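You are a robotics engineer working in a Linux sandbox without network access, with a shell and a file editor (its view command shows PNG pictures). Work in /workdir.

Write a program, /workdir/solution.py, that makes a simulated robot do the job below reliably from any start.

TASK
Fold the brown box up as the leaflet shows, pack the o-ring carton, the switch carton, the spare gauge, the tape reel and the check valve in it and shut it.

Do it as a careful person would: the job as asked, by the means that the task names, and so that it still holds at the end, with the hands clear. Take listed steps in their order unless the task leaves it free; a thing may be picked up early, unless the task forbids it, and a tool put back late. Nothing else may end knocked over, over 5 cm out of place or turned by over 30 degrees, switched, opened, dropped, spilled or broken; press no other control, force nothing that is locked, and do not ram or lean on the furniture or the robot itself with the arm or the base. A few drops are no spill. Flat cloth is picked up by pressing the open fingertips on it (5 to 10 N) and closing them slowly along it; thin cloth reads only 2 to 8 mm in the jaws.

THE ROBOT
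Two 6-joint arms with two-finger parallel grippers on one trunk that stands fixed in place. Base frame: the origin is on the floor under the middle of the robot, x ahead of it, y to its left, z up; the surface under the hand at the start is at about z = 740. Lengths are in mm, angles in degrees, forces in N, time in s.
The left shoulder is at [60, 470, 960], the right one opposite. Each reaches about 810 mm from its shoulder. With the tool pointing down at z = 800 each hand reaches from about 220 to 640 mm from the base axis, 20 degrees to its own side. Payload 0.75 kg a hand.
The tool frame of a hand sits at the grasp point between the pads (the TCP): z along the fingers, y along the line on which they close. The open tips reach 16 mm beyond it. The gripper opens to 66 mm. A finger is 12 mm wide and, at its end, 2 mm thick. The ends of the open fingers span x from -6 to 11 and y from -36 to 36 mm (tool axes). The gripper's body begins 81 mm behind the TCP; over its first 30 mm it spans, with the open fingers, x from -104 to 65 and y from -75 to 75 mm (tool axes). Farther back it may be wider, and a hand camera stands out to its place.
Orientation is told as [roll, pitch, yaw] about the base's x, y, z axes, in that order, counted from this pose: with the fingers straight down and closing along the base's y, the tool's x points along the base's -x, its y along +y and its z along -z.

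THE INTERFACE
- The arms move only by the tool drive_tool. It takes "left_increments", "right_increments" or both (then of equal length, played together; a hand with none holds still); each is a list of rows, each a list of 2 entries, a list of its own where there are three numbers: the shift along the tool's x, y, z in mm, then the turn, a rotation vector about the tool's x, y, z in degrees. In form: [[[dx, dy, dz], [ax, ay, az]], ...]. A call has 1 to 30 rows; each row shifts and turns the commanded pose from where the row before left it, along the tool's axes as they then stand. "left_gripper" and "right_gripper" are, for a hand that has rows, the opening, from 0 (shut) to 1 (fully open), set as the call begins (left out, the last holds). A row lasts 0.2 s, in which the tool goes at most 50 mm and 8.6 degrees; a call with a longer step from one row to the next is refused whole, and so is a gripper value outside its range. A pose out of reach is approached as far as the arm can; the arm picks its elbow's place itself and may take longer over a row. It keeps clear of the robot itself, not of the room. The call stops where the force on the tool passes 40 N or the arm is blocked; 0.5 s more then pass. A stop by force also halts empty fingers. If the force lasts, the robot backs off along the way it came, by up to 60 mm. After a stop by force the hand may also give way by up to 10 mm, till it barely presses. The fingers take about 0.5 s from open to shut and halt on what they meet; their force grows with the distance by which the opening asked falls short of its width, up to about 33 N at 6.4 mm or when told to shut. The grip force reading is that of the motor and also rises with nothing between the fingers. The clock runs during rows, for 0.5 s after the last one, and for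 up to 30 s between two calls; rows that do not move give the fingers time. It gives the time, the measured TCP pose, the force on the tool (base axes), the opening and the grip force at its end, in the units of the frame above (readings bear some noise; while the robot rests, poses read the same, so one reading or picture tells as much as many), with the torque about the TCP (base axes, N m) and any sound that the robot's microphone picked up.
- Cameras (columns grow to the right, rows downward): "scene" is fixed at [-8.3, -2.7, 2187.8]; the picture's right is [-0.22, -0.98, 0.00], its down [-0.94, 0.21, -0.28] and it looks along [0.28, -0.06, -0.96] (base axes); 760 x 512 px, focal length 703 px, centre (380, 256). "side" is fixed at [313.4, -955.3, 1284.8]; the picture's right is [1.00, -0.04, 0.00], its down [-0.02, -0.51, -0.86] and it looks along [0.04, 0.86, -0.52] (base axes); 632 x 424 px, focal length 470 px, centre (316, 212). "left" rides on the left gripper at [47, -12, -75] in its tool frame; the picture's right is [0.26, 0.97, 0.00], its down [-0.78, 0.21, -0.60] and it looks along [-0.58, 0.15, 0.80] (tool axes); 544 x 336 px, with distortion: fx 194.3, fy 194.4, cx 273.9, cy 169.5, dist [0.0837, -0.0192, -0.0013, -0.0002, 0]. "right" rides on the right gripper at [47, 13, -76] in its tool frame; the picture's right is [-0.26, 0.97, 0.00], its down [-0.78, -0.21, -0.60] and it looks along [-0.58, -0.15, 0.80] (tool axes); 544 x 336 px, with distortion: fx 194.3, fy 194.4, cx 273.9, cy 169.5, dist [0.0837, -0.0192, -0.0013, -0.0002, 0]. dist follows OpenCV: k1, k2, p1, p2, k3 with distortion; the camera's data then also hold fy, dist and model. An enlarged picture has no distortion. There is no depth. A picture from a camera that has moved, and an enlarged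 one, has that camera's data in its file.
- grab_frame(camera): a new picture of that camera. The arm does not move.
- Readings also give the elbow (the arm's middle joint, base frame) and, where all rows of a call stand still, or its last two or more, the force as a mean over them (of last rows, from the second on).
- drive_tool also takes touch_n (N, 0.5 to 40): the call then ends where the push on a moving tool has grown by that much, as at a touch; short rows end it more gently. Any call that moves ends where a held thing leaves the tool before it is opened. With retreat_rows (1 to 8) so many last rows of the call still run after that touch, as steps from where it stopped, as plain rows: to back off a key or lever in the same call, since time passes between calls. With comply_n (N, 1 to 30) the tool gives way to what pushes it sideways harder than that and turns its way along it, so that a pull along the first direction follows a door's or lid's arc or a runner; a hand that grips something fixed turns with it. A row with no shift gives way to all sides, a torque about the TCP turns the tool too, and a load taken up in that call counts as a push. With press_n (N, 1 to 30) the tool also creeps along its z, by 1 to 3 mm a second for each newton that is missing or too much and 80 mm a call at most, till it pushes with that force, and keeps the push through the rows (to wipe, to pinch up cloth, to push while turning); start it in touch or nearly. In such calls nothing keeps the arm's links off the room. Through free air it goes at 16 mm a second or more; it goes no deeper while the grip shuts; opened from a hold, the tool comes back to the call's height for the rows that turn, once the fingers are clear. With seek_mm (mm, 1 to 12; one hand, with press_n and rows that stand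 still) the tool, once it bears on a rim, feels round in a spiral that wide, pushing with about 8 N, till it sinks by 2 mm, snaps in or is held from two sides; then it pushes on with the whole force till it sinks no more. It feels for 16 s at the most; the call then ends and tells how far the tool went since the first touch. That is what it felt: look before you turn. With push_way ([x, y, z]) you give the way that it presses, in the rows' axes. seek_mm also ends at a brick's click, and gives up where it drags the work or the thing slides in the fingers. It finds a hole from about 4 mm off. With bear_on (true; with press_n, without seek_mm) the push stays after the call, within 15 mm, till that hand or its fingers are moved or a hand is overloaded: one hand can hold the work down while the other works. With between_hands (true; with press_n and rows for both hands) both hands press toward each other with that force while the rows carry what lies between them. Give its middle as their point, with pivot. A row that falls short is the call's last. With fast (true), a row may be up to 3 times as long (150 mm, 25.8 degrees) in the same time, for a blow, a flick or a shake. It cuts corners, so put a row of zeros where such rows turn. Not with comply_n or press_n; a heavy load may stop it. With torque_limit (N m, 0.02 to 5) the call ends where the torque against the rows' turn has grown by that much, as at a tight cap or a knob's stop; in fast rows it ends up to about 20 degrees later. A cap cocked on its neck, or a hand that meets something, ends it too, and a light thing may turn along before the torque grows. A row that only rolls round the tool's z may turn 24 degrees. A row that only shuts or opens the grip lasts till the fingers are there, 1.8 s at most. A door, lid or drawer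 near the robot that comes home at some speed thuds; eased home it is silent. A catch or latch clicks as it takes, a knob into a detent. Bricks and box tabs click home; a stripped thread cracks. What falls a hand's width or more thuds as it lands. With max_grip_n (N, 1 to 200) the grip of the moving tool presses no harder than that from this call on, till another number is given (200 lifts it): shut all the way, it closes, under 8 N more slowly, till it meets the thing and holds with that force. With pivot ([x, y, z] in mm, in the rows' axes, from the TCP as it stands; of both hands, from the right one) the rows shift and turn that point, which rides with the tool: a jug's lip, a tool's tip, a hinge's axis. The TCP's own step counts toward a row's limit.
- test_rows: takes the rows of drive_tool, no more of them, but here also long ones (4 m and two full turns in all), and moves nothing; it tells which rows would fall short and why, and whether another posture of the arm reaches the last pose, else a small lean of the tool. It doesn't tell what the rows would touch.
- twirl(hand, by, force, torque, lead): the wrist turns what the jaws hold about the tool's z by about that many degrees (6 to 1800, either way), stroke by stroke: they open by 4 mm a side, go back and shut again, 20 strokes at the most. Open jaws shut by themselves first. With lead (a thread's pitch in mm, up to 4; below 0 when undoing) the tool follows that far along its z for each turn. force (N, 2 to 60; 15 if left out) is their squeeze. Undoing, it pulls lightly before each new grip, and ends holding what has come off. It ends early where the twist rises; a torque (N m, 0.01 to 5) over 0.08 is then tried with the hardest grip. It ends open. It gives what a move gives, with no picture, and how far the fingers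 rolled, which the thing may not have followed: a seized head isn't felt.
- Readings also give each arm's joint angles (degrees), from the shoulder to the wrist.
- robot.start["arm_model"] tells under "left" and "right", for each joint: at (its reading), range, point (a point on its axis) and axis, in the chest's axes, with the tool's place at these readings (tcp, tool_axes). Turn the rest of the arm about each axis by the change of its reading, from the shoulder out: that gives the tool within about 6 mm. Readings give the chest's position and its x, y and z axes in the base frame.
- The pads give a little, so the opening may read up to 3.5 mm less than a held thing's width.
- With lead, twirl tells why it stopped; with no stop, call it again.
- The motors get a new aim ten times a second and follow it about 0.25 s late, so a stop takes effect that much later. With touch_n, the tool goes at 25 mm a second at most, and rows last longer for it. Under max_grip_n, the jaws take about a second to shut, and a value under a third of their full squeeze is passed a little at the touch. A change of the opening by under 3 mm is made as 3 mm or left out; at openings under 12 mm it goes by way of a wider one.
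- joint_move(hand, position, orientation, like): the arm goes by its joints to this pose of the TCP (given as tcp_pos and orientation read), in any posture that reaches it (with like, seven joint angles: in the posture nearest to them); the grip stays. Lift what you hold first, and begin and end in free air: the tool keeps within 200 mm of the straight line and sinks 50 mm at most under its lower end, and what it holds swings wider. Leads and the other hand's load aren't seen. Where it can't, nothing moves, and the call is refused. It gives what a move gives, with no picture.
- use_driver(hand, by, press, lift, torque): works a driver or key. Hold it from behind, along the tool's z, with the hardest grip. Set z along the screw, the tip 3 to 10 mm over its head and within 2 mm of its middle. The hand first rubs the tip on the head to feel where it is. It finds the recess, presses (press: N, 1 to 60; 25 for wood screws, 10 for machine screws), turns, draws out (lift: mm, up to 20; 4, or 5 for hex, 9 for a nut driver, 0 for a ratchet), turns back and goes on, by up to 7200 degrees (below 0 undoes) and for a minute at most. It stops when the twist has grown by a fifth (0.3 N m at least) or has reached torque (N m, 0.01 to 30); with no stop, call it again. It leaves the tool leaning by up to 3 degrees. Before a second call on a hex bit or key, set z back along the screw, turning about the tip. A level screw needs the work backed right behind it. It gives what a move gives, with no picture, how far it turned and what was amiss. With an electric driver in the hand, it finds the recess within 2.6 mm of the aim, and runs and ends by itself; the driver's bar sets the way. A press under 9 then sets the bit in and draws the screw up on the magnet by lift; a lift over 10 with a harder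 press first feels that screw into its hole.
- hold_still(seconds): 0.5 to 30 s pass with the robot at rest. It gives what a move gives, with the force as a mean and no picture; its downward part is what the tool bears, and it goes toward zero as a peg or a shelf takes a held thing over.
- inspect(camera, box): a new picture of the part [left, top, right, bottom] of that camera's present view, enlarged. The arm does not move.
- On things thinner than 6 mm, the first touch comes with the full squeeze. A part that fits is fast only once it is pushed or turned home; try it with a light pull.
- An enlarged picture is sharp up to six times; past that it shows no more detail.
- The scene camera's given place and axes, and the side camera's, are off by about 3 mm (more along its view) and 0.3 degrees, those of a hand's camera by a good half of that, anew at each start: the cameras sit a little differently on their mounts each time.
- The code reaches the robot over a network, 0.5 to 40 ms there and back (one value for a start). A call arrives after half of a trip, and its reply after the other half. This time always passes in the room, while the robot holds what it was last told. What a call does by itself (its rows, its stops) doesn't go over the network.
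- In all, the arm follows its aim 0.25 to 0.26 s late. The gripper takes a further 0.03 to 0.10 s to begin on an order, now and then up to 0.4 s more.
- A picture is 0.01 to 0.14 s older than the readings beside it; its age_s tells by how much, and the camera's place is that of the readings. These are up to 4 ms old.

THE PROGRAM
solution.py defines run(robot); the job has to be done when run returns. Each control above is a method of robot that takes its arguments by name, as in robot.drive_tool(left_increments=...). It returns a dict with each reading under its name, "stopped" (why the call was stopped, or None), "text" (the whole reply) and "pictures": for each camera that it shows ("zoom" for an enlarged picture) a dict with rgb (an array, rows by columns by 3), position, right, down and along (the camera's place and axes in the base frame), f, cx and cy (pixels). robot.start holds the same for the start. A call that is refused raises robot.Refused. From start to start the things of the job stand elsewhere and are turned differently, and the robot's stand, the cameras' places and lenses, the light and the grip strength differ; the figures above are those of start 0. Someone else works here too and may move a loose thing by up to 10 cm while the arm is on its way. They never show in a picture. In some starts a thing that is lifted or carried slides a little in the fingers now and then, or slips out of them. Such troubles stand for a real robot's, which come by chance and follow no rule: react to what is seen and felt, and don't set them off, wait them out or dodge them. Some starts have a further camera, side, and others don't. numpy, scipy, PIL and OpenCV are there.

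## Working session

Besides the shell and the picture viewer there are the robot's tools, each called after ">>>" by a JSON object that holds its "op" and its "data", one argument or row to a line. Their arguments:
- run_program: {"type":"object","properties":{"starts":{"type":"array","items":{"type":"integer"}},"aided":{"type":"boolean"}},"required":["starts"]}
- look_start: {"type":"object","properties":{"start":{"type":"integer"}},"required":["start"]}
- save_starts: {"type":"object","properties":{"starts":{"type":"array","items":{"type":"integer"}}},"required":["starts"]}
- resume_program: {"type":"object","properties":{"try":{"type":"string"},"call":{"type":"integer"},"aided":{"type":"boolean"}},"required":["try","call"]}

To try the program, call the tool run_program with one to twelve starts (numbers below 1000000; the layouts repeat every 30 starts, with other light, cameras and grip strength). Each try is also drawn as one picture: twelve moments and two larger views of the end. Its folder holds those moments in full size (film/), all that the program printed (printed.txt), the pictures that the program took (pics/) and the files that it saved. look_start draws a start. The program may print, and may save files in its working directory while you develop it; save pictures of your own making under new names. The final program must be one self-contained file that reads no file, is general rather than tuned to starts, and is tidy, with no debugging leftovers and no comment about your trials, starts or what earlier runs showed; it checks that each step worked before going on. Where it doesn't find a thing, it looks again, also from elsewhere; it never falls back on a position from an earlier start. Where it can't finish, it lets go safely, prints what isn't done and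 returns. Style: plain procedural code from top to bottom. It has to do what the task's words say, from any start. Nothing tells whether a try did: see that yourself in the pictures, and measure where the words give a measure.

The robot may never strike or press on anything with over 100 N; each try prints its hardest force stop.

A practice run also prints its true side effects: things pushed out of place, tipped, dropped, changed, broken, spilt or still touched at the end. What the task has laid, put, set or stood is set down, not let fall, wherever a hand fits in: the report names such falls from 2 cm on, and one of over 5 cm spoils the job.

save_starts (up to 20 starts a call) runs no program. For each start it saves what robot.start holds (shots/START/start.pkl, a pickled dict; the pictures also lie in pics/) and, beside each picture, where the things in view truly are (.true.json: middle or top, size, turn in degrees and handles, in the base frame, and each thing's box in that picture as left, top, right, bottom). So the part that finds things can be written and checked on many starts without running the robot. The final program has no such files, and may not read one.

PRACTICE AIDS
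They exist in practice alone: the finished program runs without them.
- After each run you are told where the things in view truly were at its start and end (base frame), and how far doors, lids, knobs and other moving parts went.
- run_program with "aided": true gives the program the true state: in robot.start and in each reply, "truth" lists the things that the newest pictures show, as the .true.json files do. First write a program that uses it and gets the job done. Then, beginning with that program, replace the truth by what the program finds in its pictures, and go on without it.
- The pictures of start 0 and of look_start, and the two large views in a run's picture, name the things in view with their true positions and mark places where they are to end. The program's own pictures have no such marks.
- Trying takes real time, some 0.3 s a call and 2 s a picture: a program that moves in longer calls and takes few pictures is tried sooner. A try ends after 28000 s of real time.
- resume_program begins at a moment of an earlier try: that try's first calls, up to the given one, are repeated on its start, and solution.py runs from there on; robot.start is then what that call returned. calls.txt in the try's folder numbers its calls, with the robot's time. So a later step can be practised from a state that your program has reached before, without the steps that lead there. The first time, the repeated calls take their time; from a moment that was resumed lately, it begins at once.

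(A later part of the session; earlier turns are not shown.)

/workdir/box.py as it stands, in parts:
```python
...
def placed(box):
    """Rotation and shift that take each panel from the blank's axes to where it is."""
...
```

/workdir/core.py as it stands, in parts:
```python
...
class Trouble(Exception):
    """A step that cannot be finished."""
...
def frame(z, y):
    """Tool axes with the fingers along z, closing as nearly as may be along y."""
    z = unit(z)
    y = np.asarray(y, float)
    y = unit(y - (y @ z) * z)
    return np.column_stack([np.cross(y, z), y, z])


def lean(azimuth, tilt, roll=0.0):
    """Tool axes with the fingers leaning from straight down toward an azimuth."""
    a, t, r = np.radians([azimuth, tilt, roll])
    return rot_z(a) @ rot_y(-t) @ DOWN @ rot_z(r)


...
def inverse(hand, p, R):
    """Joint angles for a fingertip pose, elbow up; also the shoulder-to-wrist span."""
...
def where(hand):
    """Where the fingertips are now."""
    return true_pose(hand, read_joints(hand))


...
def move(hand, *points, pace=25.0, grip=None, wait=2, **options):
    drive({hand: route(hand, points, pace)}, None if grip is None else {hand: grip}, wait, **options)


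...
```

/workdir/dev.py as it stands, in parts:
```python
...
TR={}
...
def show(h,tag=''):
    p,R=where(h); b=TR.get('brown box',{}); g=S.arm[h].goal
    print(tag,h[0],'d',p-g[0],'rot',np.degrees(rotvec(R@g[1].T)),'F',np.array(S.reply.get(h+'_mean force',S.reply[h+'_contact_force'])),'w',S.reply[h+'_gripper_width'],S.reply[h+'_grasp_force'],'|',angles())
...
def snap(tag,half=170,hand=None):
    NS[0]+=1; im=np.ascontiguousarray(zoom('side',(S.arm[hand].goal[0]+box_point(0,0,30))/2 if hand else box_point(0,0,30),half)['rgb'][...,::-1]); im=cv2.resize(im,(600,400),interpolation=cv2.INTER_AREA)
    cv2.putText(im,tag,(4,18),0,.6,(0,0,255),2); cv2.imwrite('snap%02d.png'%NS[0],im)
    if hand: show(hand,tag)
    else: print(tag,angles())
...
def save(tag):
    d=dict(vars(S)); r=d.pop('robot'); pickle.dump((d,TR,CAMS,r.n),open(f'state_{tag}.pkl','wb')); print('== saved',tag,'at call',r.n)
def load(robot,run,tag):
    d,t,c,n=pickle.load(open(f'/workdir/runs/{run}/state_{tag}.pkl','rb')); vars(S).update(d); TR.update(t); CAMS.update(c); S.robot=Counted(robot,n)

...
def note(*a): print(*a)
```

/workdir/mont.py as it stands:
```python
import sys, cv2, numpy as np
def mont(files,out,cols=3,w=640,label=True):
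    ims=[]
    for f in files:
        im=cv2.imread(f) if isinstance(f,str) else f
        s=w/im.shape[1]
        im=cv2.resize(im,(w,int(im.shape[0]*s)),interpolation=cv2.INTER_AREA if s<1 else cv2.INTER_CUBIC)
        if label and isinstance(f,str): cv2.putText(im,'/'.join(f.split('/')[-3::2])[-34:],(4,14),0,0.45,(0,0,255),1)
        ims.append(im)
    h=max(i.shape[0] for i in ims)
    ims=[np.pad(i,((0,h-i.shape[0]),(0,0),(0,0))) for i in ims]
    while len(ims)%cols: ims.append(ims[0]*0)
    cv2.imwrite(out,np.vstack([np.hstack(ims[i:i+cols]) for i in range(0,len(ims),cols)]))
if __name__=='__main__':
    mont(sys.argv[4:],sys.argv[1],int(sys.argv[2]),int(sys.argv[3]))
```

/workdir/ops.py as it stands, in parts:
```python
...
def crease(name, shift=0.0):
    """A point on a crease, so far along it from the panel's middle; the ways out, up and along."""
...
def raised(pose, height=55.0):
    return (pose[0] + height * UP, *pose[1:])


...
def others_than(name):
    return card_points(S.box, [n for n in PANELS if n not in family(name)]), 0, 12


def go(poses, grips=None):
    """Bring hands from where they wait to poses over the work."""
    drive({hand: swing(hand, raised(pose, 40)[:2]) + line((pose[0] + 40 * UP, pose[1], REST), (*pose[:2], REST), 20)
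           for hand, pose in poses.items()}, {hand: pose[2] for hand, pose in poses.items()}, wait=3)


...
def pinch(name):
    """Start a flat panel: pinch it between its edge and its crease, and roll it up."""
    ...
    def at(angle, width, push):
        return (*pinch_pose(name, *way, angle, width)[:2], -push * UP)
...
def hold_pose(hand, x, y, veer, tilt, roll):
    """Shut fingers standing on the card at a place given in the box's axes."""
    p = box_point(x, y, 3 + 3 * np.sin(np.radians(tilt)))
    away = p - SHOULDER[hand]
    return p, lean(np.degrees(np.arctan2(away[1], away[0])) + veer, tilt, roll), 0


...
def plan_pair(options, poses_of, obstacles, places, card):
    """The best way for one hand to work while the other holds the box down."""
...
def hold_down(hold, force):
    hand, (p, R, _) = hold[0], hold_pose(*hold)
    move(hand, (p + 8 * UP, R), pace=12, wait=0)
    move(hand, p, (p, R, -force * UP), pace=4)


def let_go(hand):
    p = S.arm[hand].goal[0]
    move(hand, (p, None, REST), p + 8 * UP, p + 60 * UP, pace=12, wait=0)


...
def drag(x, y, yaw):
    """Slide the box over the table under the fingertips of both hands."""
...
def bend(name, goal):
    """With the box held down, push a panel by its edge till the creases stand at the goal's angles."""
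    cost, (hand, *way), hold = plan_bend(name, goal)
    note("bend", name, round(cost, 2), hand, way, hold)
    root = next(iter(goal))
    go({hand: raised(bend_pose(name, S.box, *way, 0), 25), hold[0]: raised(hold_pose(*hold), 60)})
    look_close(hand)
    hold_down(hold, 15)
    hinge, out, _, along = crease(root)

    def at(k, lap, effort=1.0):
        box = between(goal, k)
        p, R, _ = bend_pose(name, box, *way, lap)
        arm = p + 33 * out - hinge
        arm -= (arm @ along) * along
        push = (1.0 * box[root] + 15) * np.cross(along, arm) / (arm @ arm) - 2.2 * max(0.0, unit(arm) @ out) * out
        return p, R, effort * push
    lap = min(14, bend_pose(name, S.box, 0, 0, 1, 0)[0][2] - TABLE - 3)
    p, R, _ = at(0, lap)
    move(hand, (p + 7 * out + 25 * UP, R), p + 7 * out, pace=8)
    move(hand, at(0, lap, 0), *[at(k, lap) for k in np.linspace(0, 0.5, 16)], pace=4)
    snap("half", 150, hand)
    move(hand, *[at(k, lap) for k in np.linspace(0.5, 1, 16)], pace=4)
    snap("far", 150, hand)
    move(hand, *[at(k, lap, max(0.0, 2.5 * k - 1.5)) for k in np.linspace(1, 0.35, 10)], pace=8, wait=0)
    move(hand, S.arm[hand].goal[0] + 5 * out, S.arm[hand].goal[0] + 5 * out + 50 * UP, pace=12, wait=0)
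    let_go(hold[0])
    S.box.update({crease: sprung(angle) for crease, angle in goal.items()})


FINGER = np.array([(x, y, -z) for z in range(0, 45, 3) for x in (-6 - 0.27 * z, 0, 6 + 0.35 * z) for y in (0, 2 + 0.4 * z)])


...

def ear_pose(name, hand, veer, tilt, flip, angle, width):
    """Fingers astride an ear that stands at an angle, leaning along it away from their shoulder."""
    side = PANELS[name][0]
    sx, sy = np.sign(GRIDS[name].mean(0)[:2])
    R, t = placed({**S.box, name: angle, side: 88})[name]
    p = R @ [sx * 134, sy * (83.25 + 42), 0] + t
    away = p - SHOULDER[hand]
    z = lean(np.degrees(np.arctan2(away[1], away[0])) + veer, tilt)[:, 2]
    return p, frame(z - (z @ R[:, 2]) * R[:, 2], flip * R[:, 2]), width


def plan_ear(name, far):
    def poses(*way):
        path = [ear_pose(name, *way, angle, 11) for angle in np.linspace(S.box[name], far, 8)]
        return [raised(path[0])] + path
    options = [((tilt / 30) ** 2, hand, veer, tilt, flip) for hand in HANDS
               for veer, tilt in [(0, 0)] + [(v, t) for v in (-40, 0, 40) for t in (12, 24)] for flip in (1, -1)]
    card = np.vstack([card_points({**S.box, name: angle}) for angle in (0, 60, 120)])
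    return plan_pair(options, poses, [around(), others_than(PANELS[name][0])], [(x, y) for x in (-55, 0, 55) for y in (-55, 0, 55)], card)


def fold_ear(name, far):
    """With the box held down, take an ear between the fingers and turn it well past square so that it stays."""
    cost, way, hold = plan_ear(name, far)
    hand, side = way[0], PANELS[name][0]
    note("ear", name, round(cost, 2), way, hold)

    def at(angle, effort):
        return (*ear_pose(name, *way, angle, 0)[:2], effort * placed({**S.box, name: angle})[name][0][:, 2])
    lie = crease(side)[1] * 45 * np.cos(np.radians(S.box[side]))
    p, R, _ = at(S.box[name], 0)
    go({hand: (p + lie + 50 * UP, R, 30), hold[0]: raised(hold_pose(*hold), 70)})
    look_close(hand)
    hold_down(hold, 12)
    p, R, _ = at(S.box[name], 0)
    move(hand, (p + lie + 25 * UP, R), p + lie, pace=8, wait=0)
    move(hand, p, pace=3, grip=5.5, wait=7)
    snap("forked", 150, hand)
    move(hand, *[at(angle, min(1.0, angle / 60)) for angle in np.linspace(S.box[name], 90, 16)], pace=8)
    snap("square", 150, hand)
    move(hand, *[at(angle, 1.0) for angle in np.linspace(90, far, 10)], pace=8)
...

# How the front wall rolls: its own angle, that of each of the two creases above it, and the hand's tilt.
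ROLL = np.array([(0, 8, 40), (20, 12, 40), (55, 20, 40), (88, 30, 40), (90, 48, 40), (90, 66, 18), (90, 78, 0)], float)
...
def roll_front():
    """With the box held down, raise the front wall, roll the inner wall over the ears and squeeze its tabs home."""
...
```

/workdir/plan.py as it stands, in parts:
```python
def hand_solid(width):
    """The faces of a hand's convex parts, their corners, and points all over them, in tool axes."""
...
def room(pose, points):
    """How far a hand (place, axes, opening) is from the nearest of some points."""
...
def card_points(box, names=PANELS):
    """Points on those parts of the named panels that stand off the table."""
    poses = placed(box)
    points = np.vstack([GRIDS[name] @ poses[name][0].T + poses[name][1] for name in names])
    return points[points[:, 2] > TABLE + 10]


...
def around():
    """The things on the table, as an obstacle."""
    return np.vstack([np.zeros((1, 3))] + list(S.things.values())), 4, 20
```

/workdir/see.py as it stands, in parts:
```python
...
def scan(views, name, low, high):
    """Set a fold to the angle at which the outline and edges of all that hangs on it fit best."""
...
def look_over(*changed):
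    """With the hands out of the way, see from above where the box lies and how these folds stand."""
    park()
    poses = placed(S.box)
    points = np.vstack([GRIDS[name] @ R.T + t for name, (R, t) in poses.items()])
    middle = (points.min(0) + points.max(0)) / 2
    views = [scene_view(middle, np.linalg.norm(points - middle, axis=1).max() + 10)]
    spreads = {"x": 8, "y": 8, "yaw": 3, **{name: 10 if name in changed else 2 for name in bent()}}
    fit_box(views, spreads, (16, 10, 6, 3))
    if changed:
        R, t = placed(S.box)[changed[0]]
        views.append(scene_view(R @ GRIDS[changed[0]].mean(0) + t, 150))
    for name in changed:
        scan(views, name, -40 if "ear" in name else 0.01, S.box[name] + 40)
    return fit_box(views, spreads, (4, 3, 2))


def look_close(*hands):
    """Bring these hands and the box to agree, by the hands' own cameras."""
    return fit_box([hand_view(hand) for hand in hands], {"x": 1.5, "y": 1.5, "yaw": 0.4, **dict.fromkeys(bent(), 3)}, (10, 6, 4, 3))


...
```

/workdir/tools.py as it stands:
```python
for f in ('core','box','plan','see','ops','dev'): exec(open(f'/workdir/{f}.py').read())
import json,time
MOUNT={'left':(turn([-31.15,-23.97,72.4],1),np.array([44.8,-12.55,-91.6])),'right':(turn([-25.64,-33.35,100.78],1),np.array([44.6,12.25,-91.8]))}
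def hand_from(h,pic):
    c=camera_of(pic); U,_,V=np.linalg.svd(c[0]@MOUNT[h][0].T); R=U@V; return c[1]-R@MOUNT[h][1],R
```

View /workdir/v/a.png

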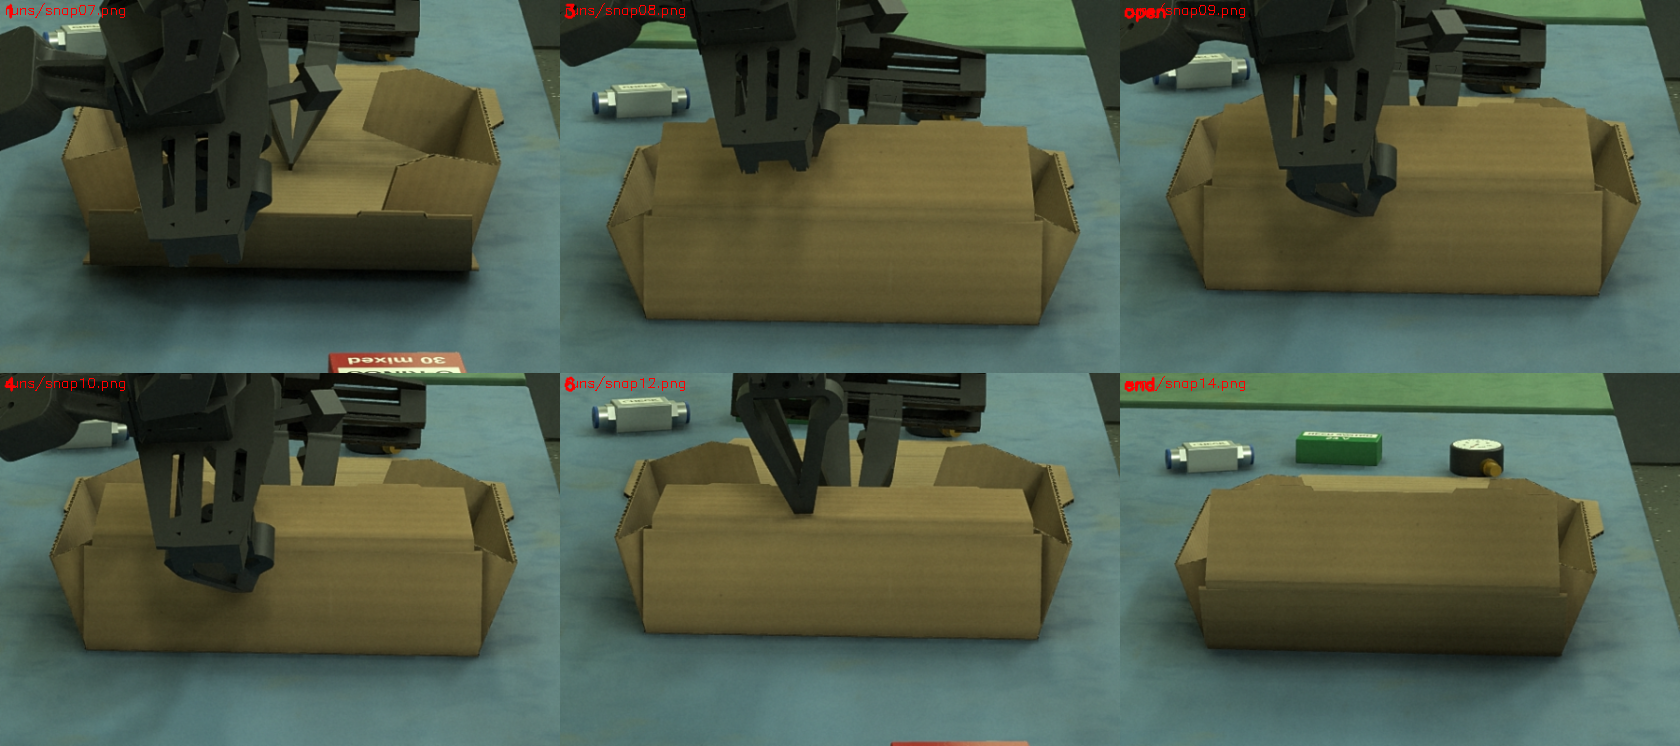

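```bash
cd /workdir
python3 - <<'E'
s=open('ops.py').read()
s=s.replace('''    snap("half", 150, hand)
    move(hand, *[at(k, lap) for k in np.linspace(0.5, 1, 16)], pace=4)
    snap("far", 150, hand)
''','''    move(hand, *[at(k, lap) for k in np.linspace(0.5, 1, 16)], pace=4)
    for _ in range(4):
        p, R, push = S.arm[hand].goal
        high = where(hand)[0][2] - p[2]
        show(hand, "press %.1f" % push[2])
        if high < 1 or push[2] < -22:
            break
        move(hand, (p, R, push - min(7.0, 2.5 * high) * UP))
    snap("far", 150, hand)
''')
open('ops.py','w').write(s)
s=open('see.py').read()
s=s.replace('''scan(views, name, -40 if "ear" in name else 0.01, S.box[name] + 40)''','''scan(views, name, -70 if "ear" in name else 0.01, S.box[name] + 40)''')
open('see.py','w').write(s)
E
cat > solution.py <<'E'
for f in ('core','box','plan','see','ops','dev'): exec(open(f'/workdir/{f}.py').read())
def start(n):
    for _ in range(3):
        pinch(n); look_over(n)
        if S.box[n]>9: return
    raise Trouble('no start')
def run(robot):
    load(robot,'035_start11','dragged')
    for s in '+-':
        start('side'+s); save('pinched'+s)
        bend('side'+s,{'side'+s:166}); S.box['front ear'+s]=S.box['back ear'+s]=-35; look_over('side'+s,'front ear'+s,'back ear'+s)
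    save('sides')
E
```

```text
(no output)
```

>>> {"op": "resume_program", "data": {
  "try": "035_start11",
  "call": 43,
  "aided": true
}}

```text
start 11: the program ran to its end; ended at 294 s after 86 calls; force stops 0; side effects: none; picture: runs/039_start11/film.png
truly, at the start (base frame, mm): brown box middle [451.0, 29.0, 741.0], turned 180.0 degrees; o-ring carton middle [356.0, 317.0, 750.0], turned 5.0 degrees; brown box inside top [451.0, 27.0, 743.0], turned 180.0 degrees; switch carton middle [476.0, -413.0, 750.0], turned 175.0 degrees; spare gauge middle [365.0, -374.0, 751.0], turned -156.0 degrees; tape reel middle [500.0, 465.0, 748.0], turned 98.0 degrees; check valve middle [576.0, -376.0, 750.0], turned -162.0 degrees; brown box right front ear middle [324.0, 142.0, 741.0], turned to -0.0 degrees (shut 90.0, open 0.0); brown box right side middle [323.0, 29.0, 741.0], turned to 0.0 degrees (shut 90.0, open 0.0); brown box front wall middle [452.0, 142.0, 741.0], turned to -0.0 degrees (shut 90.0, open 0.0); brown box right back ear middle [323.0, -83.0, 741.0], turned to 0.0 degrees (shut 90.0, open 0.0); brown box right lid wing middle [333.0, -195.0, 741.0], turned to 0.0 degrees (shut 90.0, open 0.0); brown box wall top middle [452.0, 172.0, 741.0], turned to -0.0 degrees (shut 90.0, open 0.0); brown box inner wall middle [452.0, 201.0, 741.0], turned to -0.0 degrees (shut 90.0, open 0.0); brown box back wall middle [451.0, -85.0, 741.0], turned to -0.0 degrees (shut 90.0, open 0.0); brown box lid middle [450.0, -193.0, 741.0], turned to 0.0 degrees (shut 90.0, open 0.0)
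truly, at the end (base frame, mm): brown box middle [415.0, 52.0, 741.0], turned -170.0 degrees; o-ring carton middle [356.0, 317.0, 750.0], turned 5.0 degrees; brown box inside top [416.0, 50.0, 743.0], turned -170.0 degrees; switch carton middle [476.0, -413.0, 750.0], turned 175.0 degrees; spare gauge middle [365.0, -374.0, 751.0], turned -156.0 degrees; tape reel middle [500.0, 465.0, 748.0], turned 98.0 degrees; check valve middle [576.0, -376.0, 750.0], turned -162.0 degrees; brown box lid flap middle [473.0, -268.0, 742.0], turned to 0.0 degrees (shut 90.0, open 0.0); brown box inner wall middle [385.0, 221.0, 742.0], turned to -0.0 degrees (shut 90.0, open 0.0)
truly, parts that move: brown box right front ear turns from 90 (shut) to 0 (open) degrees: -0 at the start, -78.8 to -0 on the way, -41.8 at the end; brown box right side turns from 90 (shut) to 0 (open) degrees: 0 at the start, 0 to 161.4 on the way, 92.6 at the end; brown box front wall turns from 90 (shut) to 0 (open) degrees: -0 at the start, -0 to 0.5 on the way, 0.2 at the end; brown box right back ear turns from 90 (shut) to 0 (open) degrees: 0 at the start, -78.9 to 0.1 on the way, -41.9 at the end; brown box right lid wing turns from 90 (shut) to 0 (open) degrees: 0 at the start, 0 to 0.2 on the way, 0.2 at the end; brown box wall top turns from 90 (shut) to 0 (open) degrees: -0 at the start, -0 to -0 on the way, -0 at the end; brown box inner wall turns from 90 (shut) to 0 (open) degrees: -0 at the start, -0 to -0 on the way, -0 at the end; brown box back wall turns from 90 (shut) to 0 (open) degrees: -0 at the start, -0.1 to 0.1 on the way, 0 at the end
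press -25.3 r d [ 3.7 -2.7  3.6] rot [-1.  -1.7  0.8] F [ 1.   6.7 27.8] w 65.9 0.2 | FE+=-79 S+=161 BE+=-79
far r d [ 3.7 -2.7  3.6] rot [-1.  -1.7  0.8] F [ 1.   6.7 27.8] w 65.9 0.2 | FE+=-79 S+=161 BE+=-79
look05 s 400 [] err [-3.2  2.9  0.2] S+=91(93) FE+=-43(-42) BE+=-42(-42)
look06 ss 477 [] err [-3.2  3.   0.2] S+=91(93) FE+=-42(-42) BE+=-42(-42)
pinch side- 2.24 left [-70, -4, 1]
look07 l 198 [-0.   0.   0.  -0.1  0.1  0. ] err [-3.3  3.   0.2] S+=91(93) FE+=-42(-42) BE+=-42(-42)
shut -0.6 0.2 l d [1.6 1.4 0.4] rot [ 0.8 -0.6 -0.2] F [ 5.9 -4.6 10.5] w 56.7 9.4 | FE+=-42 S+=93 BE+=-42
rolled l d [-2.8  4.7 -7.2] rot [-1.6  1.7  2.7] F [ 0.6 -0.6  4.3] w 29.7 0.1 | FE+=-42 S+=93 BE+=-42 S-=8
look08 s 397 [] err [-3.   2.8  0.2] S+=90(93) S-=0(8) FE+=-43(-42) BE+=-42(-42)
look09 ss 589 [] err [-3.   3.   0.2] S+=90(93) S-=4(8) FE+=-43(-42) BE+=-42(-42)
pinch side- 1.42 left [-70, -4, 1]
look10 l 191 [ 0.   0.  -0.   0.   0.   0.1] err [-3.2  3.3  0.2] S+=90(93) S-=7(8) FE+=-43(-42) BE+=-42(-42)
shut 0.0 0.3 l d [-0.5  1.9  0.6] rot [ 1.1 -0.6 -0.5] F [ 3.1 -2.2  8.9] w 52.9 7.8 | FE+=-42 S+=93 BE+=-42 S-=8
rolled l d [0.7 5.8 1.2] rot [-1.9  1.3  2.9] F [0.4 1.7 9.6] w 48.9 9.2 | FE+=-42 S+=93 BE+=-42 S-=51
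look11 s 397 [] err [-2.9  3.   0.4] S+=90(93) S-=21(22) FE+=-43(-42) BE+=-42(-42)
look12 ss 575 [] err [-2.9  3.2  0.5] S+=90(93) S-=21(22) FE+=-43(-42) BE+=-43(-42)
== saved pinched- at call 109
bend side- 1.01 left [-40, -14, 1] ('right', 60, 60, 40, 25, 90)
look13 l 170 [-0.  -0.   0.   0.  -0.1 -0.1] err [-2.9  2.6  0.4] S+=90(93) S-=22(22) FE+=-43(-42) BE+=-43(-42)
press -4.4 l d [ 7.1 -2.6 11.6] rot [-0.7 -1.1  0.1] F [ 1.7  0.4 15.8] w 65.9 0.2 | FE+=-42 S+=93 BE+=-42 FE-=-17 S-=143 BE-=-17
press -11.4 l d [ 5.2 -2.4  9.3] rot [-0.2 -1.2 -0.7] F [ 1.8 -0.9 18. ] w 65.9 0.4 | FE+=-42 S+=93 BE+=-42 FE-=-27 S-=146 BE-=-27
press -18.4 l d [ 3.3 -1.7  6.7] rot [ 0.8 -1.6 -2.2] F [ 3.9 -3.5 19.7] w 65.9 0.7 | FE+=-42 S+=93 BE+=-42 FE-=-42 S-=151 BE-=-42
press -25.4 l d [ 0.3 -1.5  1. ] rot [ 1.5 -1.6 -3.1] F [ 6.8 -7.6 18.8] w 65.9 0.2 | FE+=-42 S+=93 BE+=-42 FE-=-76 S-=160 BE-=-76
far l d [ 0.3 -1.5  1. ] rot [ 1.5 -1.6 -3.1] F [ 6.8 -7.6 18.8] w 65.9 0.2 | FE+=-42 S+=93 BE+=-42 FE-=-76 S-=160 BE-=-76
look14 s 315 [] err [-2.7  2.8  0.7] S+=90(93) S-=92(91) FE+=-43(-42) FE-=-35(-38) BE+=-42(-42) BE-=-38(-38)
look15 ss 433 [] err [-2.7  3.   0.7] S+=89(93) S-=95(91) FE+=-42(-42) FE-=-38(-38) BE+=-42(-42) BE-=-38(-38)
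== saved sides at call 129
```

```bash
cd /workdir
cat > t8.py <<'E'
exec(open('/workdir/tools.py').read())
d,t,c,n=pickle.load(open('runs/039_start11/state_sides.pkl','rb')); vars(S).update(d); TR.update(t)
for x,y,yaw in ((412,55,190),(400,30,180),(370,20,180),(380,10,180),(385,30,170)):
    S.box.update(x=x,y=y,yaw=yaw); t0=time.time()
    print(x,y,yaw,[(lambda r:(round(float(r[0]),1),r[1][0][0],*r[1][1:]))(plan_ear(n,142)) for n in ('front ear+','front ear-','back ear+','back ear-')],round(time.time()-t0))
E
python3 t8.py
```

```text
412 55 190 [(1.5, 'l', 0, 0, 1), (0.5, 'l', 0, 0, -1), (20.9, 'l', 0, 24, 1), (50.8, 'r', -40, 12, 1)] 8
400 30 180 [(13.3, 'l', 0, 12, 1), (0.8, 'l', 0, 0, -1), (18.3, 'l', 0, 24, 1), (37.2, 'r', 40, 12, 1)] 8
370 20 180 [(12.8, 'l', 0, 0, 1), (0.5, 'l', 0, 0, -1), (18.8, 'l', 0, 24, 1), (1.2, 'r', 40, 12, 1)] 7
380 10 180 [(12.7, 'l', 0, 0, 1), (0.8, 'l', -40, 12, -1), (19.2, 'l', 0, 24, 1), (1.6, 'r', 40, 12, 1)] 6
385 30 170 [(17.1, 'l', 0, 12, -1), (1.7, 'l', 40, 12, -1), (1.9, 'r', 0, 0, -1), (1.1, 'r', 40, 12, 1)] 10
```

```bash
cd /workdir; cat >> dev.py <<'E'
def why(hand,poses):
    solved=[inverse(hand,p,R) for p,R,_ in poses]; q=np.array([s[0] for s in solved])
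    c=np.vstack([p+(lambda c:c[c[:,2]<-1])(hand_solid(w)[1])@R.T for p,R,w in poses])
    return 'span %.0f lift %.0f pitch %.0f..%.0f r4 %.0f..%.0f r6 %.0f..%.0f jump %.0f plat %.0f tab %.0f'%(max(s[1] for s in solved),q[:,1].max(),q[:,4].min(),q[:,4].max(),q[:,3].min(),q[:,3].max(),q[:,5].min(),q[:,5].max(),abs(np.diff(q,axis=0)).max(),np.maximum(c[:,0]-175,c[:,2]-855).min(),c[:,2].min()-TABLE)
E
cat > t8.py <<'E'
exec(open('/workdir/tools.py').read())
d,t,c,n=pickle.load(open('runs/039_start11/state_sides.pkl','rb')); vars(S).update(d); TR.update(t)
for x,y,yaw in ((400,30,180),):
  S.box.update(x=x,y=y,yaw=yaw)
  for n,h in (('front ear+','left'),('back ear+','right')):
    for veer,tilt in ((0,0),(0,12),(0,24),(-40,24),(40,24)):
      for flip in (1,-1):
        path=[ear_pose(n,h,veer,tilt,flip,a,11) for a in np.linspace(-42,142,8)]
        print(n,veer,tilt,flip,why(h,path),'room %.0f'%min(room(p,others_than('side+')[0]) for p in path))
E
python3 t8.py
```

```text
front ear+ 0 0 1 span 469 lift 36 pitch 43..54 r4 -3..0 r6 -174..12 jump 29 plat 13 tab 87 room 60
front ear+ 0 0 -1 span 474 lift 37 pitch 43..55 r4 -3..0 r6 -168..163 jump 331 plat 27 tab 87 room 60
front ear+ 0 12 1 span 436 lift 31 pitch 27..48 r4 -10..8 r6 -172..18 jump 43 plat 2 tab 81 room 60
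front ear+ 0 12 -1 span 439 lift 32 pitch 27..48 r4 -9..9 r6 -161..154 jump 316 plat 10 tab 82 room 60
front ear+ 0 24 1 span 429 lift 30 pitch 11..47 r4 -37..34 r6 -163..48 jump 104 plat -8 tab 72 room 60
front ear+ 0 24 -1 span 430 lift 30 pitch 10..47 r4 -41..36 r6 -128..121 jump 250 plat -18 tab 74 room 60
front ear+ -40 24 1 span 455 lift 34 pitch 13..54 r4 -13..44 r6 -169..24 jump 80 plat -2 tab 73 room 60
front ear+ -40 24 -1 span 458 lift 34 pitch 12..54 r4 -14..44 r6 -156..120 jump 276 plat 0 tab 75 room 60
front ear+ 40 24 1 span 424 lift 31 pitch 14..51 r4 -36..6 r6 -168..34 jump 61 plat -6 tab 75 room 60
front ear+ 40 24 -1 span 423 lift 31 pitch 14..50 r4 -35..7 r6 -144..153 jump 297 plat -10 tab 75 room 60
back ear+ 0 0 1 span 525 lift 46 pitch 49..63 r4 -2..0 r6 -164..167 jump 332 plat 27 tab 87 room 60
back ear+ 0 0 -1 span 520 lift 45 pitch 49..63 r4 -2..0 r6 -171..15 jump 29 plat 13 tab 87 room 60
back ear+ 0 12 1 span 490 lift 40 pitch 32..55 r4 -9..8 r6 -158..162 jump 319 plat 11 tab 82 room 60
back ear+ 0 12 -1 span 488 lift 39 pitch 33..55 r4 -9..8 r6 -168..22 jump 40 plat 2 tab 81 room 60
back ear+ 0 24 1 span 480 lift 38 pitch 15..54 r4 -30..23 r6 -135..143 jump 278 plat -17 tab 74 room 60
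back ear+ 0 24 -1 span 479 lift 38 pitch 16..54 r4 -28..23 r6 -159..43 jump 79 plat -8 tab 73 room 60
back ear+ -40 24 1 span 476 lift 38 pitch 19..57 r4 -30..5 r6 -141..160 jump 301 plat -12 tab 75 room 60
back ear+ -40 24 -1 span 476 lift 39 pitch 20..57 r4 -30..4 r6 -163..37 jump 57 plat -6 tab 74 room 60
back ear+ 40 24 1 span 510 lift 43 pitch 16..62 r4 -12..38 r6 -154..146 jump 300 plat 3 tab 75 room 60
back ear+ 40 24 -1 span 507 lift 42 pitch 17..62 r4 -11..38 r6 -165..25 jump 58 plat -1 tab 73 room 60
```

```bash
cd /workdir; python3 - <<'E'
s=open('ops.py').read()
i=s.index('def ear_pose'); j=s.index('# How the front wall rolls')
s=s[:i]+'''def ear_pose(name, hand, veer, tilt, flip, angle, width):
    """Fingers astride an ear that stands at an angle, leaning along it away from their shoulder."""
    side = PANELS[name][0]
    sx, sy = np.sign(GRIDS[name].mean(0)[:2])
    R, t = placed({**S.box, name: angle, side: 88})[name]
    p = R @ [sx * 134, sy * (83.25 + 42), 0] + t
    across = placed({**S.box, name: max(angle, -15), side: 88})[name][0][:, 2]
    away = p - SHOULDER[hand]
    z = lean(np.degrees(np.arctan2(away[1], away[0])) + veer, tilt)[:, 2]
    return p, frame(z - (z @ across) * across, flip * across), width


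def plan_ear(name, far):
    def poses(*way):
        first = ear_pose(name, *way, S.box[name], 36)
        return [raised(first), first] + [ear_pose(name, *way, angle, 11) for angle in np.linspace(max(S.box[name], -15), far, 9)]
    options = [((tilt / 30) ** 2, hand, veer, tilt, flip) for hand in HANDS
               for veer, tilt in [(0, 0)] + [(v, t) for v in (-40, 0, 40) for t in (12, 24)] for flip in (1, -1)]
    card = np.vstack([card_points({**S.box, name: angle}) for angle in (S.box[name], 60, 120)])
    return plan_pair(options, poses, [around(), others_than(PANELS[name][0])], [(x, y) for x in (-55, 0, 55) for y in (-55, 0, 55)], card)


def fold_ear(name, far):
    """With the box held down, take an ear between the fingers and turn it well past square so that it stays."""
    cost, way, hold = plan_ear(name, far)
    hand, side = way[0], PANELS[name][0]
    note("ear", name, round(cost, 2), way, hold)

    def at(angle, effort):
        return (*ear_pose(name, *way, angle, 0)[:2], effort * placed({**S.box, name: angle})[name][0][:, 2])
    lie = crease(side)[1] * 45 * np.cos(np.radians(S.box[side]))
    p, R, _ = at(S.box[name], 0)
    go({hand: (p + lie + 50 * UP, R, 36), hold[0]: raised(hold_pose(*hold), 70)})
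    look_close(hand)
    hold_down(hold, 12)
    p, R, _ = at(S.box[name], 0)
    first = max(S.box[name], -15)
    move(hand, (p + lie + 25 * UP, R), p + lie, at(first, 0), pace=8, wait=1)
    move(hand, grip=5.5, wait=7)
    show(hand, "forked")
    move(hand, *[at(angle, np.clip(angle / 150, 0.2, 1)) for angle in np.linspace(first, far, 26)], pace=8)
    snap("far", 150, hand)
    move(hand, *[at(angle, 0) for angle in np.linspace(far, 0.52 * far, 12)], pace=8, wait=0)
    p = S.arm[hand].goal[0]
    move(hand, p, p + 6 * UP, p + 60 * UP, pace=12, grip=16, wait=0)
    let_go(hold[0])
    S.box[name] = 0.52 * far


'''+s[j:]
open('ops.py','w').write(s)
E
cat > t8.py <<'E'
exec(open('/workdir/tools.py').read())
d,t,c,n=pickle.load(open('runs/039_start11/state_sides.pkl','rb')); vars(S).update(d); TR.update(t)
for x,y,yaw in ((412,55,190),(400,30,180),(370,20,180),(380,10,180),(385,20,175)):
    S.box.update(x=x,y=y,yaw=yaw); t0=time.time()
    print(x,y,yaw,[(lambda r:(round(float(r[0]),1),r[1][0][0],*r[1][1:]))(plan_ear(n,145)) for n in ('front ear+','front ear-','back ear+','back ear-')],round(time.time()-t0))
E
python3 t8.py
```

```text
412 55 190 [(2.4, 'l', 0, 0, 1), (0.6, 'l', 0, 0, -1), (1.0, 'r', 0, 12, 1), (51.3, 'r', 0, 12, 1)] 7
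400 30 180 [(1.2, 'l', 0, 12, -1), (0.9, 'l', 0, 0, -1), (1.8, 'r', 0, 12, 1), (38.7, 'r', 0, 0, 1)] 12
370 20 180 [(2.9, 'l', 40, 12, -1), (0.5, 'l', 0, 0, -1), (16.7, 'l', 40, 24, 1), (1.4, 'r', 40, 12, 1)] 8
380 10 180 [(2.8, 'l', 40, 12, -1), (0.8, 'l', 0, 0, -1), (19.9, 'l', 0, 24, 1), (1.4, 'r', 40, 12, 1)] 6
385 20 175 [(1.2, 'l', 0, 12, -1), (1.1, 'l', -40, 12, -1), (2.1, 'r', 0, 0, -1), (1.3, 'r', 40, 12, 1)] 10
```

```bash
cd /workdir; cat > solution.py <<'E'
for f in ('core','box','plan','see','ops','dev'): exec(open(f'/workdir/{f}.py').read())
def start(n):
    for _ in range(3):
        pinch(n); look_over(n)
        if S.box[n]>6: return
    raise Trouble('no start')
def run(robot):
    load(robot,'039_start11','sides')
    for n in ('front ear+','back ear+'):
        fold_ear(n,145); look_over(n)
    drag(378,15,180); look_over()
    for n in ('front ear-','back ear-'):
        fold_ear(n,145); look_over(n)
    save('ears')
    start('inner'); save('inner')
    roll_front(); look_over(); snap('end')
    save('front')
E
```

```text
(no output)
```

>>> {"op": "resume_program", "data": {
  "try": "039_start11",
  "call": 129,
  "aided": true
}}

```text
start 11: the program ran to its end; ended at 613 s after 124 calls; force stops 0; side effects: none; picture: runs/040_start11/film.png
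truly, at the start (base frame, mm): brown box middle [451.0, 29.0, 741.0], turned 180.0 degrees; o-ring carton middle [356.0, 317.0, 750.0], turned 5.0 degrees; brown box inside top [451.0, 27.0, 743.0], turned 180.0 degrees; switch carton middle [476.0, -413.0, 750.0], turned 175.0 degrees; spare gauge middle [365.0, -374.0, 751.0], turned -156.0 degrees; tape reel middle [500.0, 465.0, 748.0], turned 98.0 degrees; check valve middle [576.0, -376.0, 750.0], turned -162.0 degrees; brown box right front ear middle [324.0, 142.0, 741.0], turned to -0.0 degrees (shut 90.0, open 0.0); brown box right side middle [323.0, 29.0, 741.0], turned to 0.0 degrees (shut 90.0, open 0.0); brown box front wall middle [452.0, 142.0, 741.0], turned to -0.0 degrees (shut 90.0, open 0.0); brown box right back ear middle [323.0, -83.0, 741.0], turned to 0.0 degrees (shut 90.0, open 0.0); brown box right lid wing middle [333.0, -195.0, 741.0], turned to 0.0 degrees (shut 90.0, open 0.0); brown box wall top middle [452.0, 172.0, 741.0], turned to -0.0 degrees (shut 90.0, open 0.0); brown box inner wall middle [452.0, 201.0, 741.0], turned to -0.0 degrees (shut 90.0, open 0.0); brown box back wall middle [451.0, -85.0, 741.0], turned to -0.0 degrees (shut 90.0, open 0.0); brown box lid middle [450.0, -193.0, 741.0], turned to 0.0 degrees (shut 90.0, open 0.0)
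truly, at the end (base frame, mm): brown box middle [380.0, 11.0, 741.0], turned -174.0 degrees; o-ring carton middle [356.0, 317.0, 750.0], turned 5.0 degrees; brown box inside top [381.0, 9.0, 743.0], turned -174.0 degrees; switch carton middle [476.0, -413.0, 750.0], turned 175.0 degrees; spare gauge middle [365.0, -374.0, 751.0], turned -156.0 degrees; tape reel middle [500.0, 465.0, 748.0], turned 98.0 degrees; check valve middle [576.0, -376.0, 750.0], turned -162.0 degrees; brown box lid flap middle [415.0, -312.0, 742.0], turned to 0.0 degrees (shut 90.0, open 0.0)
truly, parts that move: brown box right front ear turns from 90 (shut) to 0 (open) degrees: -0 at the start, -78.8 to 150.4 on the way, 86.8 at the end; brown box right side turns from 90 (shut) to 0 (open) degrees: 0 at the start, 0 to 161.4 on the way, 89.8 at the end; brown box front wall turns from 90 (shut) to 0 (open) degrees: -0 at the start, -0.1 to 92.7 on the way, 47 at the end; brown box right back ear turns from 90 (shut) to 0 (open) degrees: 0 at the start, -78.9 to 146.3 on the way, 75.9 at the end; brown box right lid wing turns from 90 (shut) to 0 (open) degrees: 0 at the start, 0 to 0.2 on the way, 0.2 at the end; brown box wall top turns from 90 (shut) to 0 (open) degrees: -0 at the start, -0 to 69.8 on the way, 36.7 at the end; brown box inner wall turns from 90 (shut) to 0 (open) degrees: -0 at the start, -0 to 93.7 on the way, 50.7 at the end; brown box back wall turns from 90 (shut) to 0 (open) degrees: -0 at the start, -0.1 to 0.1 on the way, -0 at the end
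142
look13 s 317 [] err [-2.2  3.4  0.1] S+=81(83) S-=85(82) FE+=72(78) FE-=-0(76) BE+=72(76) BE-=75(75)
look14 ss 402 [] err [-2.1  3.6  0.2] S+=81(83) S-=85(82) FE+=72(78) FE-=-0(76) BE+=72(76) BE-=72(75)
== saved ears at call 206
pinch inner 0.01 left [0, 0, 1]
look15 l 52 [-0. -0. -0. -0. -0. -0.] err [-2.1  3.5  0.2] S+=81(83) S-=85(82) FE+=72(78) FE-=-0(76) BE+=72(76) BE-=72(75)
shut 0.0 0.2 l d [0.5 0.8 0.3] rot [ 0.4 -0.1 -0.5] F [-2.2  3.3 19.3] w 57.8 10.2 | FE+=78 S+=83 BE+=76 FE-=76 S-=82 BE-=75
rolled l d [ 0.5 -2.2  0.3] rot [-2.   0.4  1.9] F [-2.9  7.7 16.2] w 52.4 9.0 | FE+=77 S+=83 BE+=76 rim=15 inner=30 FE-=76 S-=82 BE-=75
look16 s 314 [] err [-2.7  2.8  0.3] S+=81(83) S-=85(82) FE+=72(77) FE-=-0(76) BE+=72(76) BE-=72(75) rim=0(2) inner=12(9)
look17 ss 410 [] err [-2.7  2.8  0.3] S+=81(83) S-=85(82) FE+=72(77) FE-=-0(76) BE+=72(76) BE-=72(75) rim=0(2) inner=11(9)
== saved inner at call 220
roll 2.33 left [-20, 0, 1] ('right', 0, 60, 40, 45, 0)
look18 l 45 [0.  0.1 0.1 0.  0.2 0. ] err [-2.6  2.8  0.3] S+=81(83) S-=82(82) FE+=72(77) FE-=-0(76) BE+=72(76) BE-=71(75) rim=0(2) inner=11(9)
1 l d [ 1.7  0.9 -0.4] rot [-0.   0.5  0.5] F [-1.5  5.6 -0.7] w 0.0 0.0 | FE+=77 S+=83 front=9 BE+=76 rim=14 inner=26 FE-=76 S-=82 BE-=75
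3 l d [-1.   0.2 -0.1] rot [ 0.1  0.3 -0.2] F [-3.7  5.3  4.1] w 0.3 0.1 | FE+=108 S+=82 front=93 BE+=76 rim=20 inner=30 FE-=105 S-=82 BE-=75
open l d [  0.9 -18.1  25.9] rot [-2.7 -1.5 -0.9] F [-0.5 -3.2 18.3] w 52.9 0.1 | FE+=86 S+=82 front=72 BE+=76 rim=55 inner=46 FE-=86 S-=82 BE-=75
4 l d [  1.4 -19.4  31. ] rot [-3.2 -1.4 -0.8] F [-6.8  2.6 25.1] w 52.4 0.1 | FE+=92 S+=82 front=76 BE+=76 rim=62 inner=57 FE-=92 S-=91 BE-=75
5 l d [  1.9 -21.   24.4] rot [-3.2 -2.2 -0.2] F [-2.  -2.7 16.2] w 38.1 0.0 | FE+=89 S+=82 front=83 BE+=76 rim=45 inner=88 FE-=89 S-=91 BE-=75
6 l d [  1.8 -17.2  16. ] rot [-2.7 -1.9  0.1] F [ 0.9 -4.2  9.8] w 22.7 0.0 | FE+=90 S+=82 front=88 BE+=76 rim=60 inner=94 FE-=90 S-=91 BE-=75
shut l d [  1.6 -13.4  17.2] rot [-2.1 -1.5 -0. ] F [ 1.1 -4.8  8.2] w 0.0 27.6 | FE+=90 S+=82 front=88 BE+=76 rim=70 inner=85 FE-=90 S-=91 BE-=75
look19 s 206 [] err [-2.4  3.3  0.6] S+=88(90) S-=90(90) FE+=90(87) FE-=90(87) BE+=72(76) BE-=71(75) front=90(47) rim=90(37) inner=90(51)
look20 s 204 [] err [-2.3  3.3  0.6] S+=88(90) S-=90(90) FE+=90(87) FE-=90(87) BE+=72(76) BE-=71(75) front=90(47) rim=90(37) inner=90(51)
end FE+=87 S+=90 front=47 BE+=76 rim=37 inner=51 FE-=87 S-=90 BE-=75
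== saved front at call 253
```

```bash
cd /workdir; head -26 runs/040_start11/printed.txt | cut -c1-170; python3 mont.py v/a.png 3 560 runs/040_start11/snap{06,07,08,10,11,12}.png
```

```text
ear front ear+ 2.27 ('left', 0, 0, 1) ('right', -55, 55, 20, 25, 90)
look01 l 209 [-0.  -0.  -0.   0.1 -0.   0. ] err [-3.2  2.7  0.8] S+=89(93) S-=91(91) FE+=-42(-42) FE-=-38(-38) BE+=-42(-42) BE-=-38(-38)
forked l d [ 1.8 -0.3  2.4] rot [-0.2 -0.1 -0.4] F [ 0.8 -1.8 -1.3] w 5.7 0.3 | FE+=-18 S+=93 BE+=-42 FE-=-38 S-=91 BE-=-38
far l d [-2.6 -4.2  0. ] rot [-0.4  0.3 -0. ] F [-1.6  3.6  1.3] w 5.7 0.7 | FE+=150 S+=88 BE+=-42 FE-=-38 S-=91 BE-=-38
look02 s 309 [] err [-3.   2.7  0.7] S+=84(86) S-=92(91) FE+=75(78) FE-=-37(-38) BE+=-42(-42) BE-=-38(-38)
look03 ss 390 [] err [-3.   2.9  0.6] S+=85(86) S-=94(91) FE+=73(78) FE-=-36(-38) BE+=-43(-42) BE-=-38(-38)
ear back ear+ 0.96 ('right', 0, 12, 1) ('left', -55, -55, -20, 25, 0)
look04 r 35 [ 0.   0.  -0.   0.1 -0.1 -0.1] err [-2.8  2.7  0.7] S+=85(86) S-=94(91) FE+=73(78) FE-=-36(-38) BE+=-43(-42) BE-=-38(-38)
forked r d [-0.9 -0.6  1.7] rot [-0.3  0.1 -0.2] F [-2.6 -2.9  0.6] w 6.2 0.6 | FE+=78 S+=86 BE+=-18 FE-=-38 S-=91 BE-=-38
far r d [-3.9  3.   1.8] rot [ 0.2  0.5 -0.4] F [ 2.5  2.5 -1.6] w 6.2 0.4 | FE+=78 S+=84 BE+=146 FE-=-38 S-=91 BE-=-38
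look05 s 306 [] err [-2.9  2.8  0.6] S+=82(83) S-=94(91) FE+=73(78) FE-=-36(-38) BE+=72(76) BE-=-38(-38)
look06 ss 461 [] err [-2.9  3.   0.6] S+=82(83) S-=95(91) FE+=73(78) FE-=-37(-38) BE+=72(76) BE-=-37(-38)
drag {'x': 378, 'y': 15, 'yaw': np.float64(180.0)} {'left': ('left', 0, -30, 0, 15, -90), 'right': ('right', 0, 190, 0, 15, 0)}
look07 s 322 [] err [-3.1  3.4  0.3] S+=81(83) S-=95(91) FE+=73(78) FE-=-38(-38) BE+=72(76) BE-=-37(-38)
look08 s 322 [] err [-3.1  3.4  0.3] S+=81(83) S-=95(91) FE+=73(78) FE-=-38(-38) BE+=72(76) BE-=-37(-38)
ear front ear- 1.09 ('left', 0, 0, -1) ('right', 0, 55, 20, 25, 90)
look09 l 125 [-0.   0.   0.  -0.2  0.1  0. ] err [-3.2  3.5  0.3] S+=81(83) S-=90(91) FE+=73(78) FE-=-38(-38) BE+=72(76) BE-=-37(-38)
forked l d [-1.2 -1.2  0.5] rot [-0.1  0.1  0.1] F [ 2.6 -2.1 -1.5] w 6.2 0.3 | FE+=78 S+=83 BE+=76 FE-=-17 S-=91 BE-=-38
far l d [ 4.2 -0.5  0.7] rot [-0.3 -0.7  0.3] F [-5.   4.7  0.8] w 6.2 0.5 | FE+=78 S+=83 BE+=76 FE-=146 S-=85 BE-=-38
look10 s 318 [] err [-2.8  2.8  0.3] S+=81(83) S-=88(83) FE+=73(78) FE-=75(76) BE+=72(76) BE-=-38(-38)
look11 ss 459 [] err [-2.8  2.9  0.3] S+=81(83) S-=88(83) FE+=72(78) FE-=-0(76) BE+=72(76) BE-=-37(-38)
ear back ear- 28.37 ('right', 0, 12, 1) ('left', 0, -55, -20, 45, 0)
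look12 r 62 [-0.   0.1  0.  -0.1 -0.1  0.1] err [-2.4  3.2  0.4] S+=81(83) S-=85(83) FE+=72(78) FE-=-0(76) BE+=72(76) BE-=-38(-38)
forked r d [1.4 0.3 3.5] rot [ 0.1 -0.2  0.1] F [ 5.2  3.6 -1.6] w 6.2 0.0 | FE+=78 S+=83 BE+=76 FE-=76 S-=85 BE-=-15
far r d [1.8 0.7 3.4] rot [ 0.4 -0.8  0.1] F [-2.2 -2.   0.8] w 6.2 0.5 | FE+=78 S+=83 BE+=76 FE-=76 S-=85 BE-=142
look13 s 317 [] err [-2.2  3.4  0.1] S+=81(83) S-=85(82) FE+=72(78) FE-=-0(76) BE+=72(76) BE-=75(75)
```

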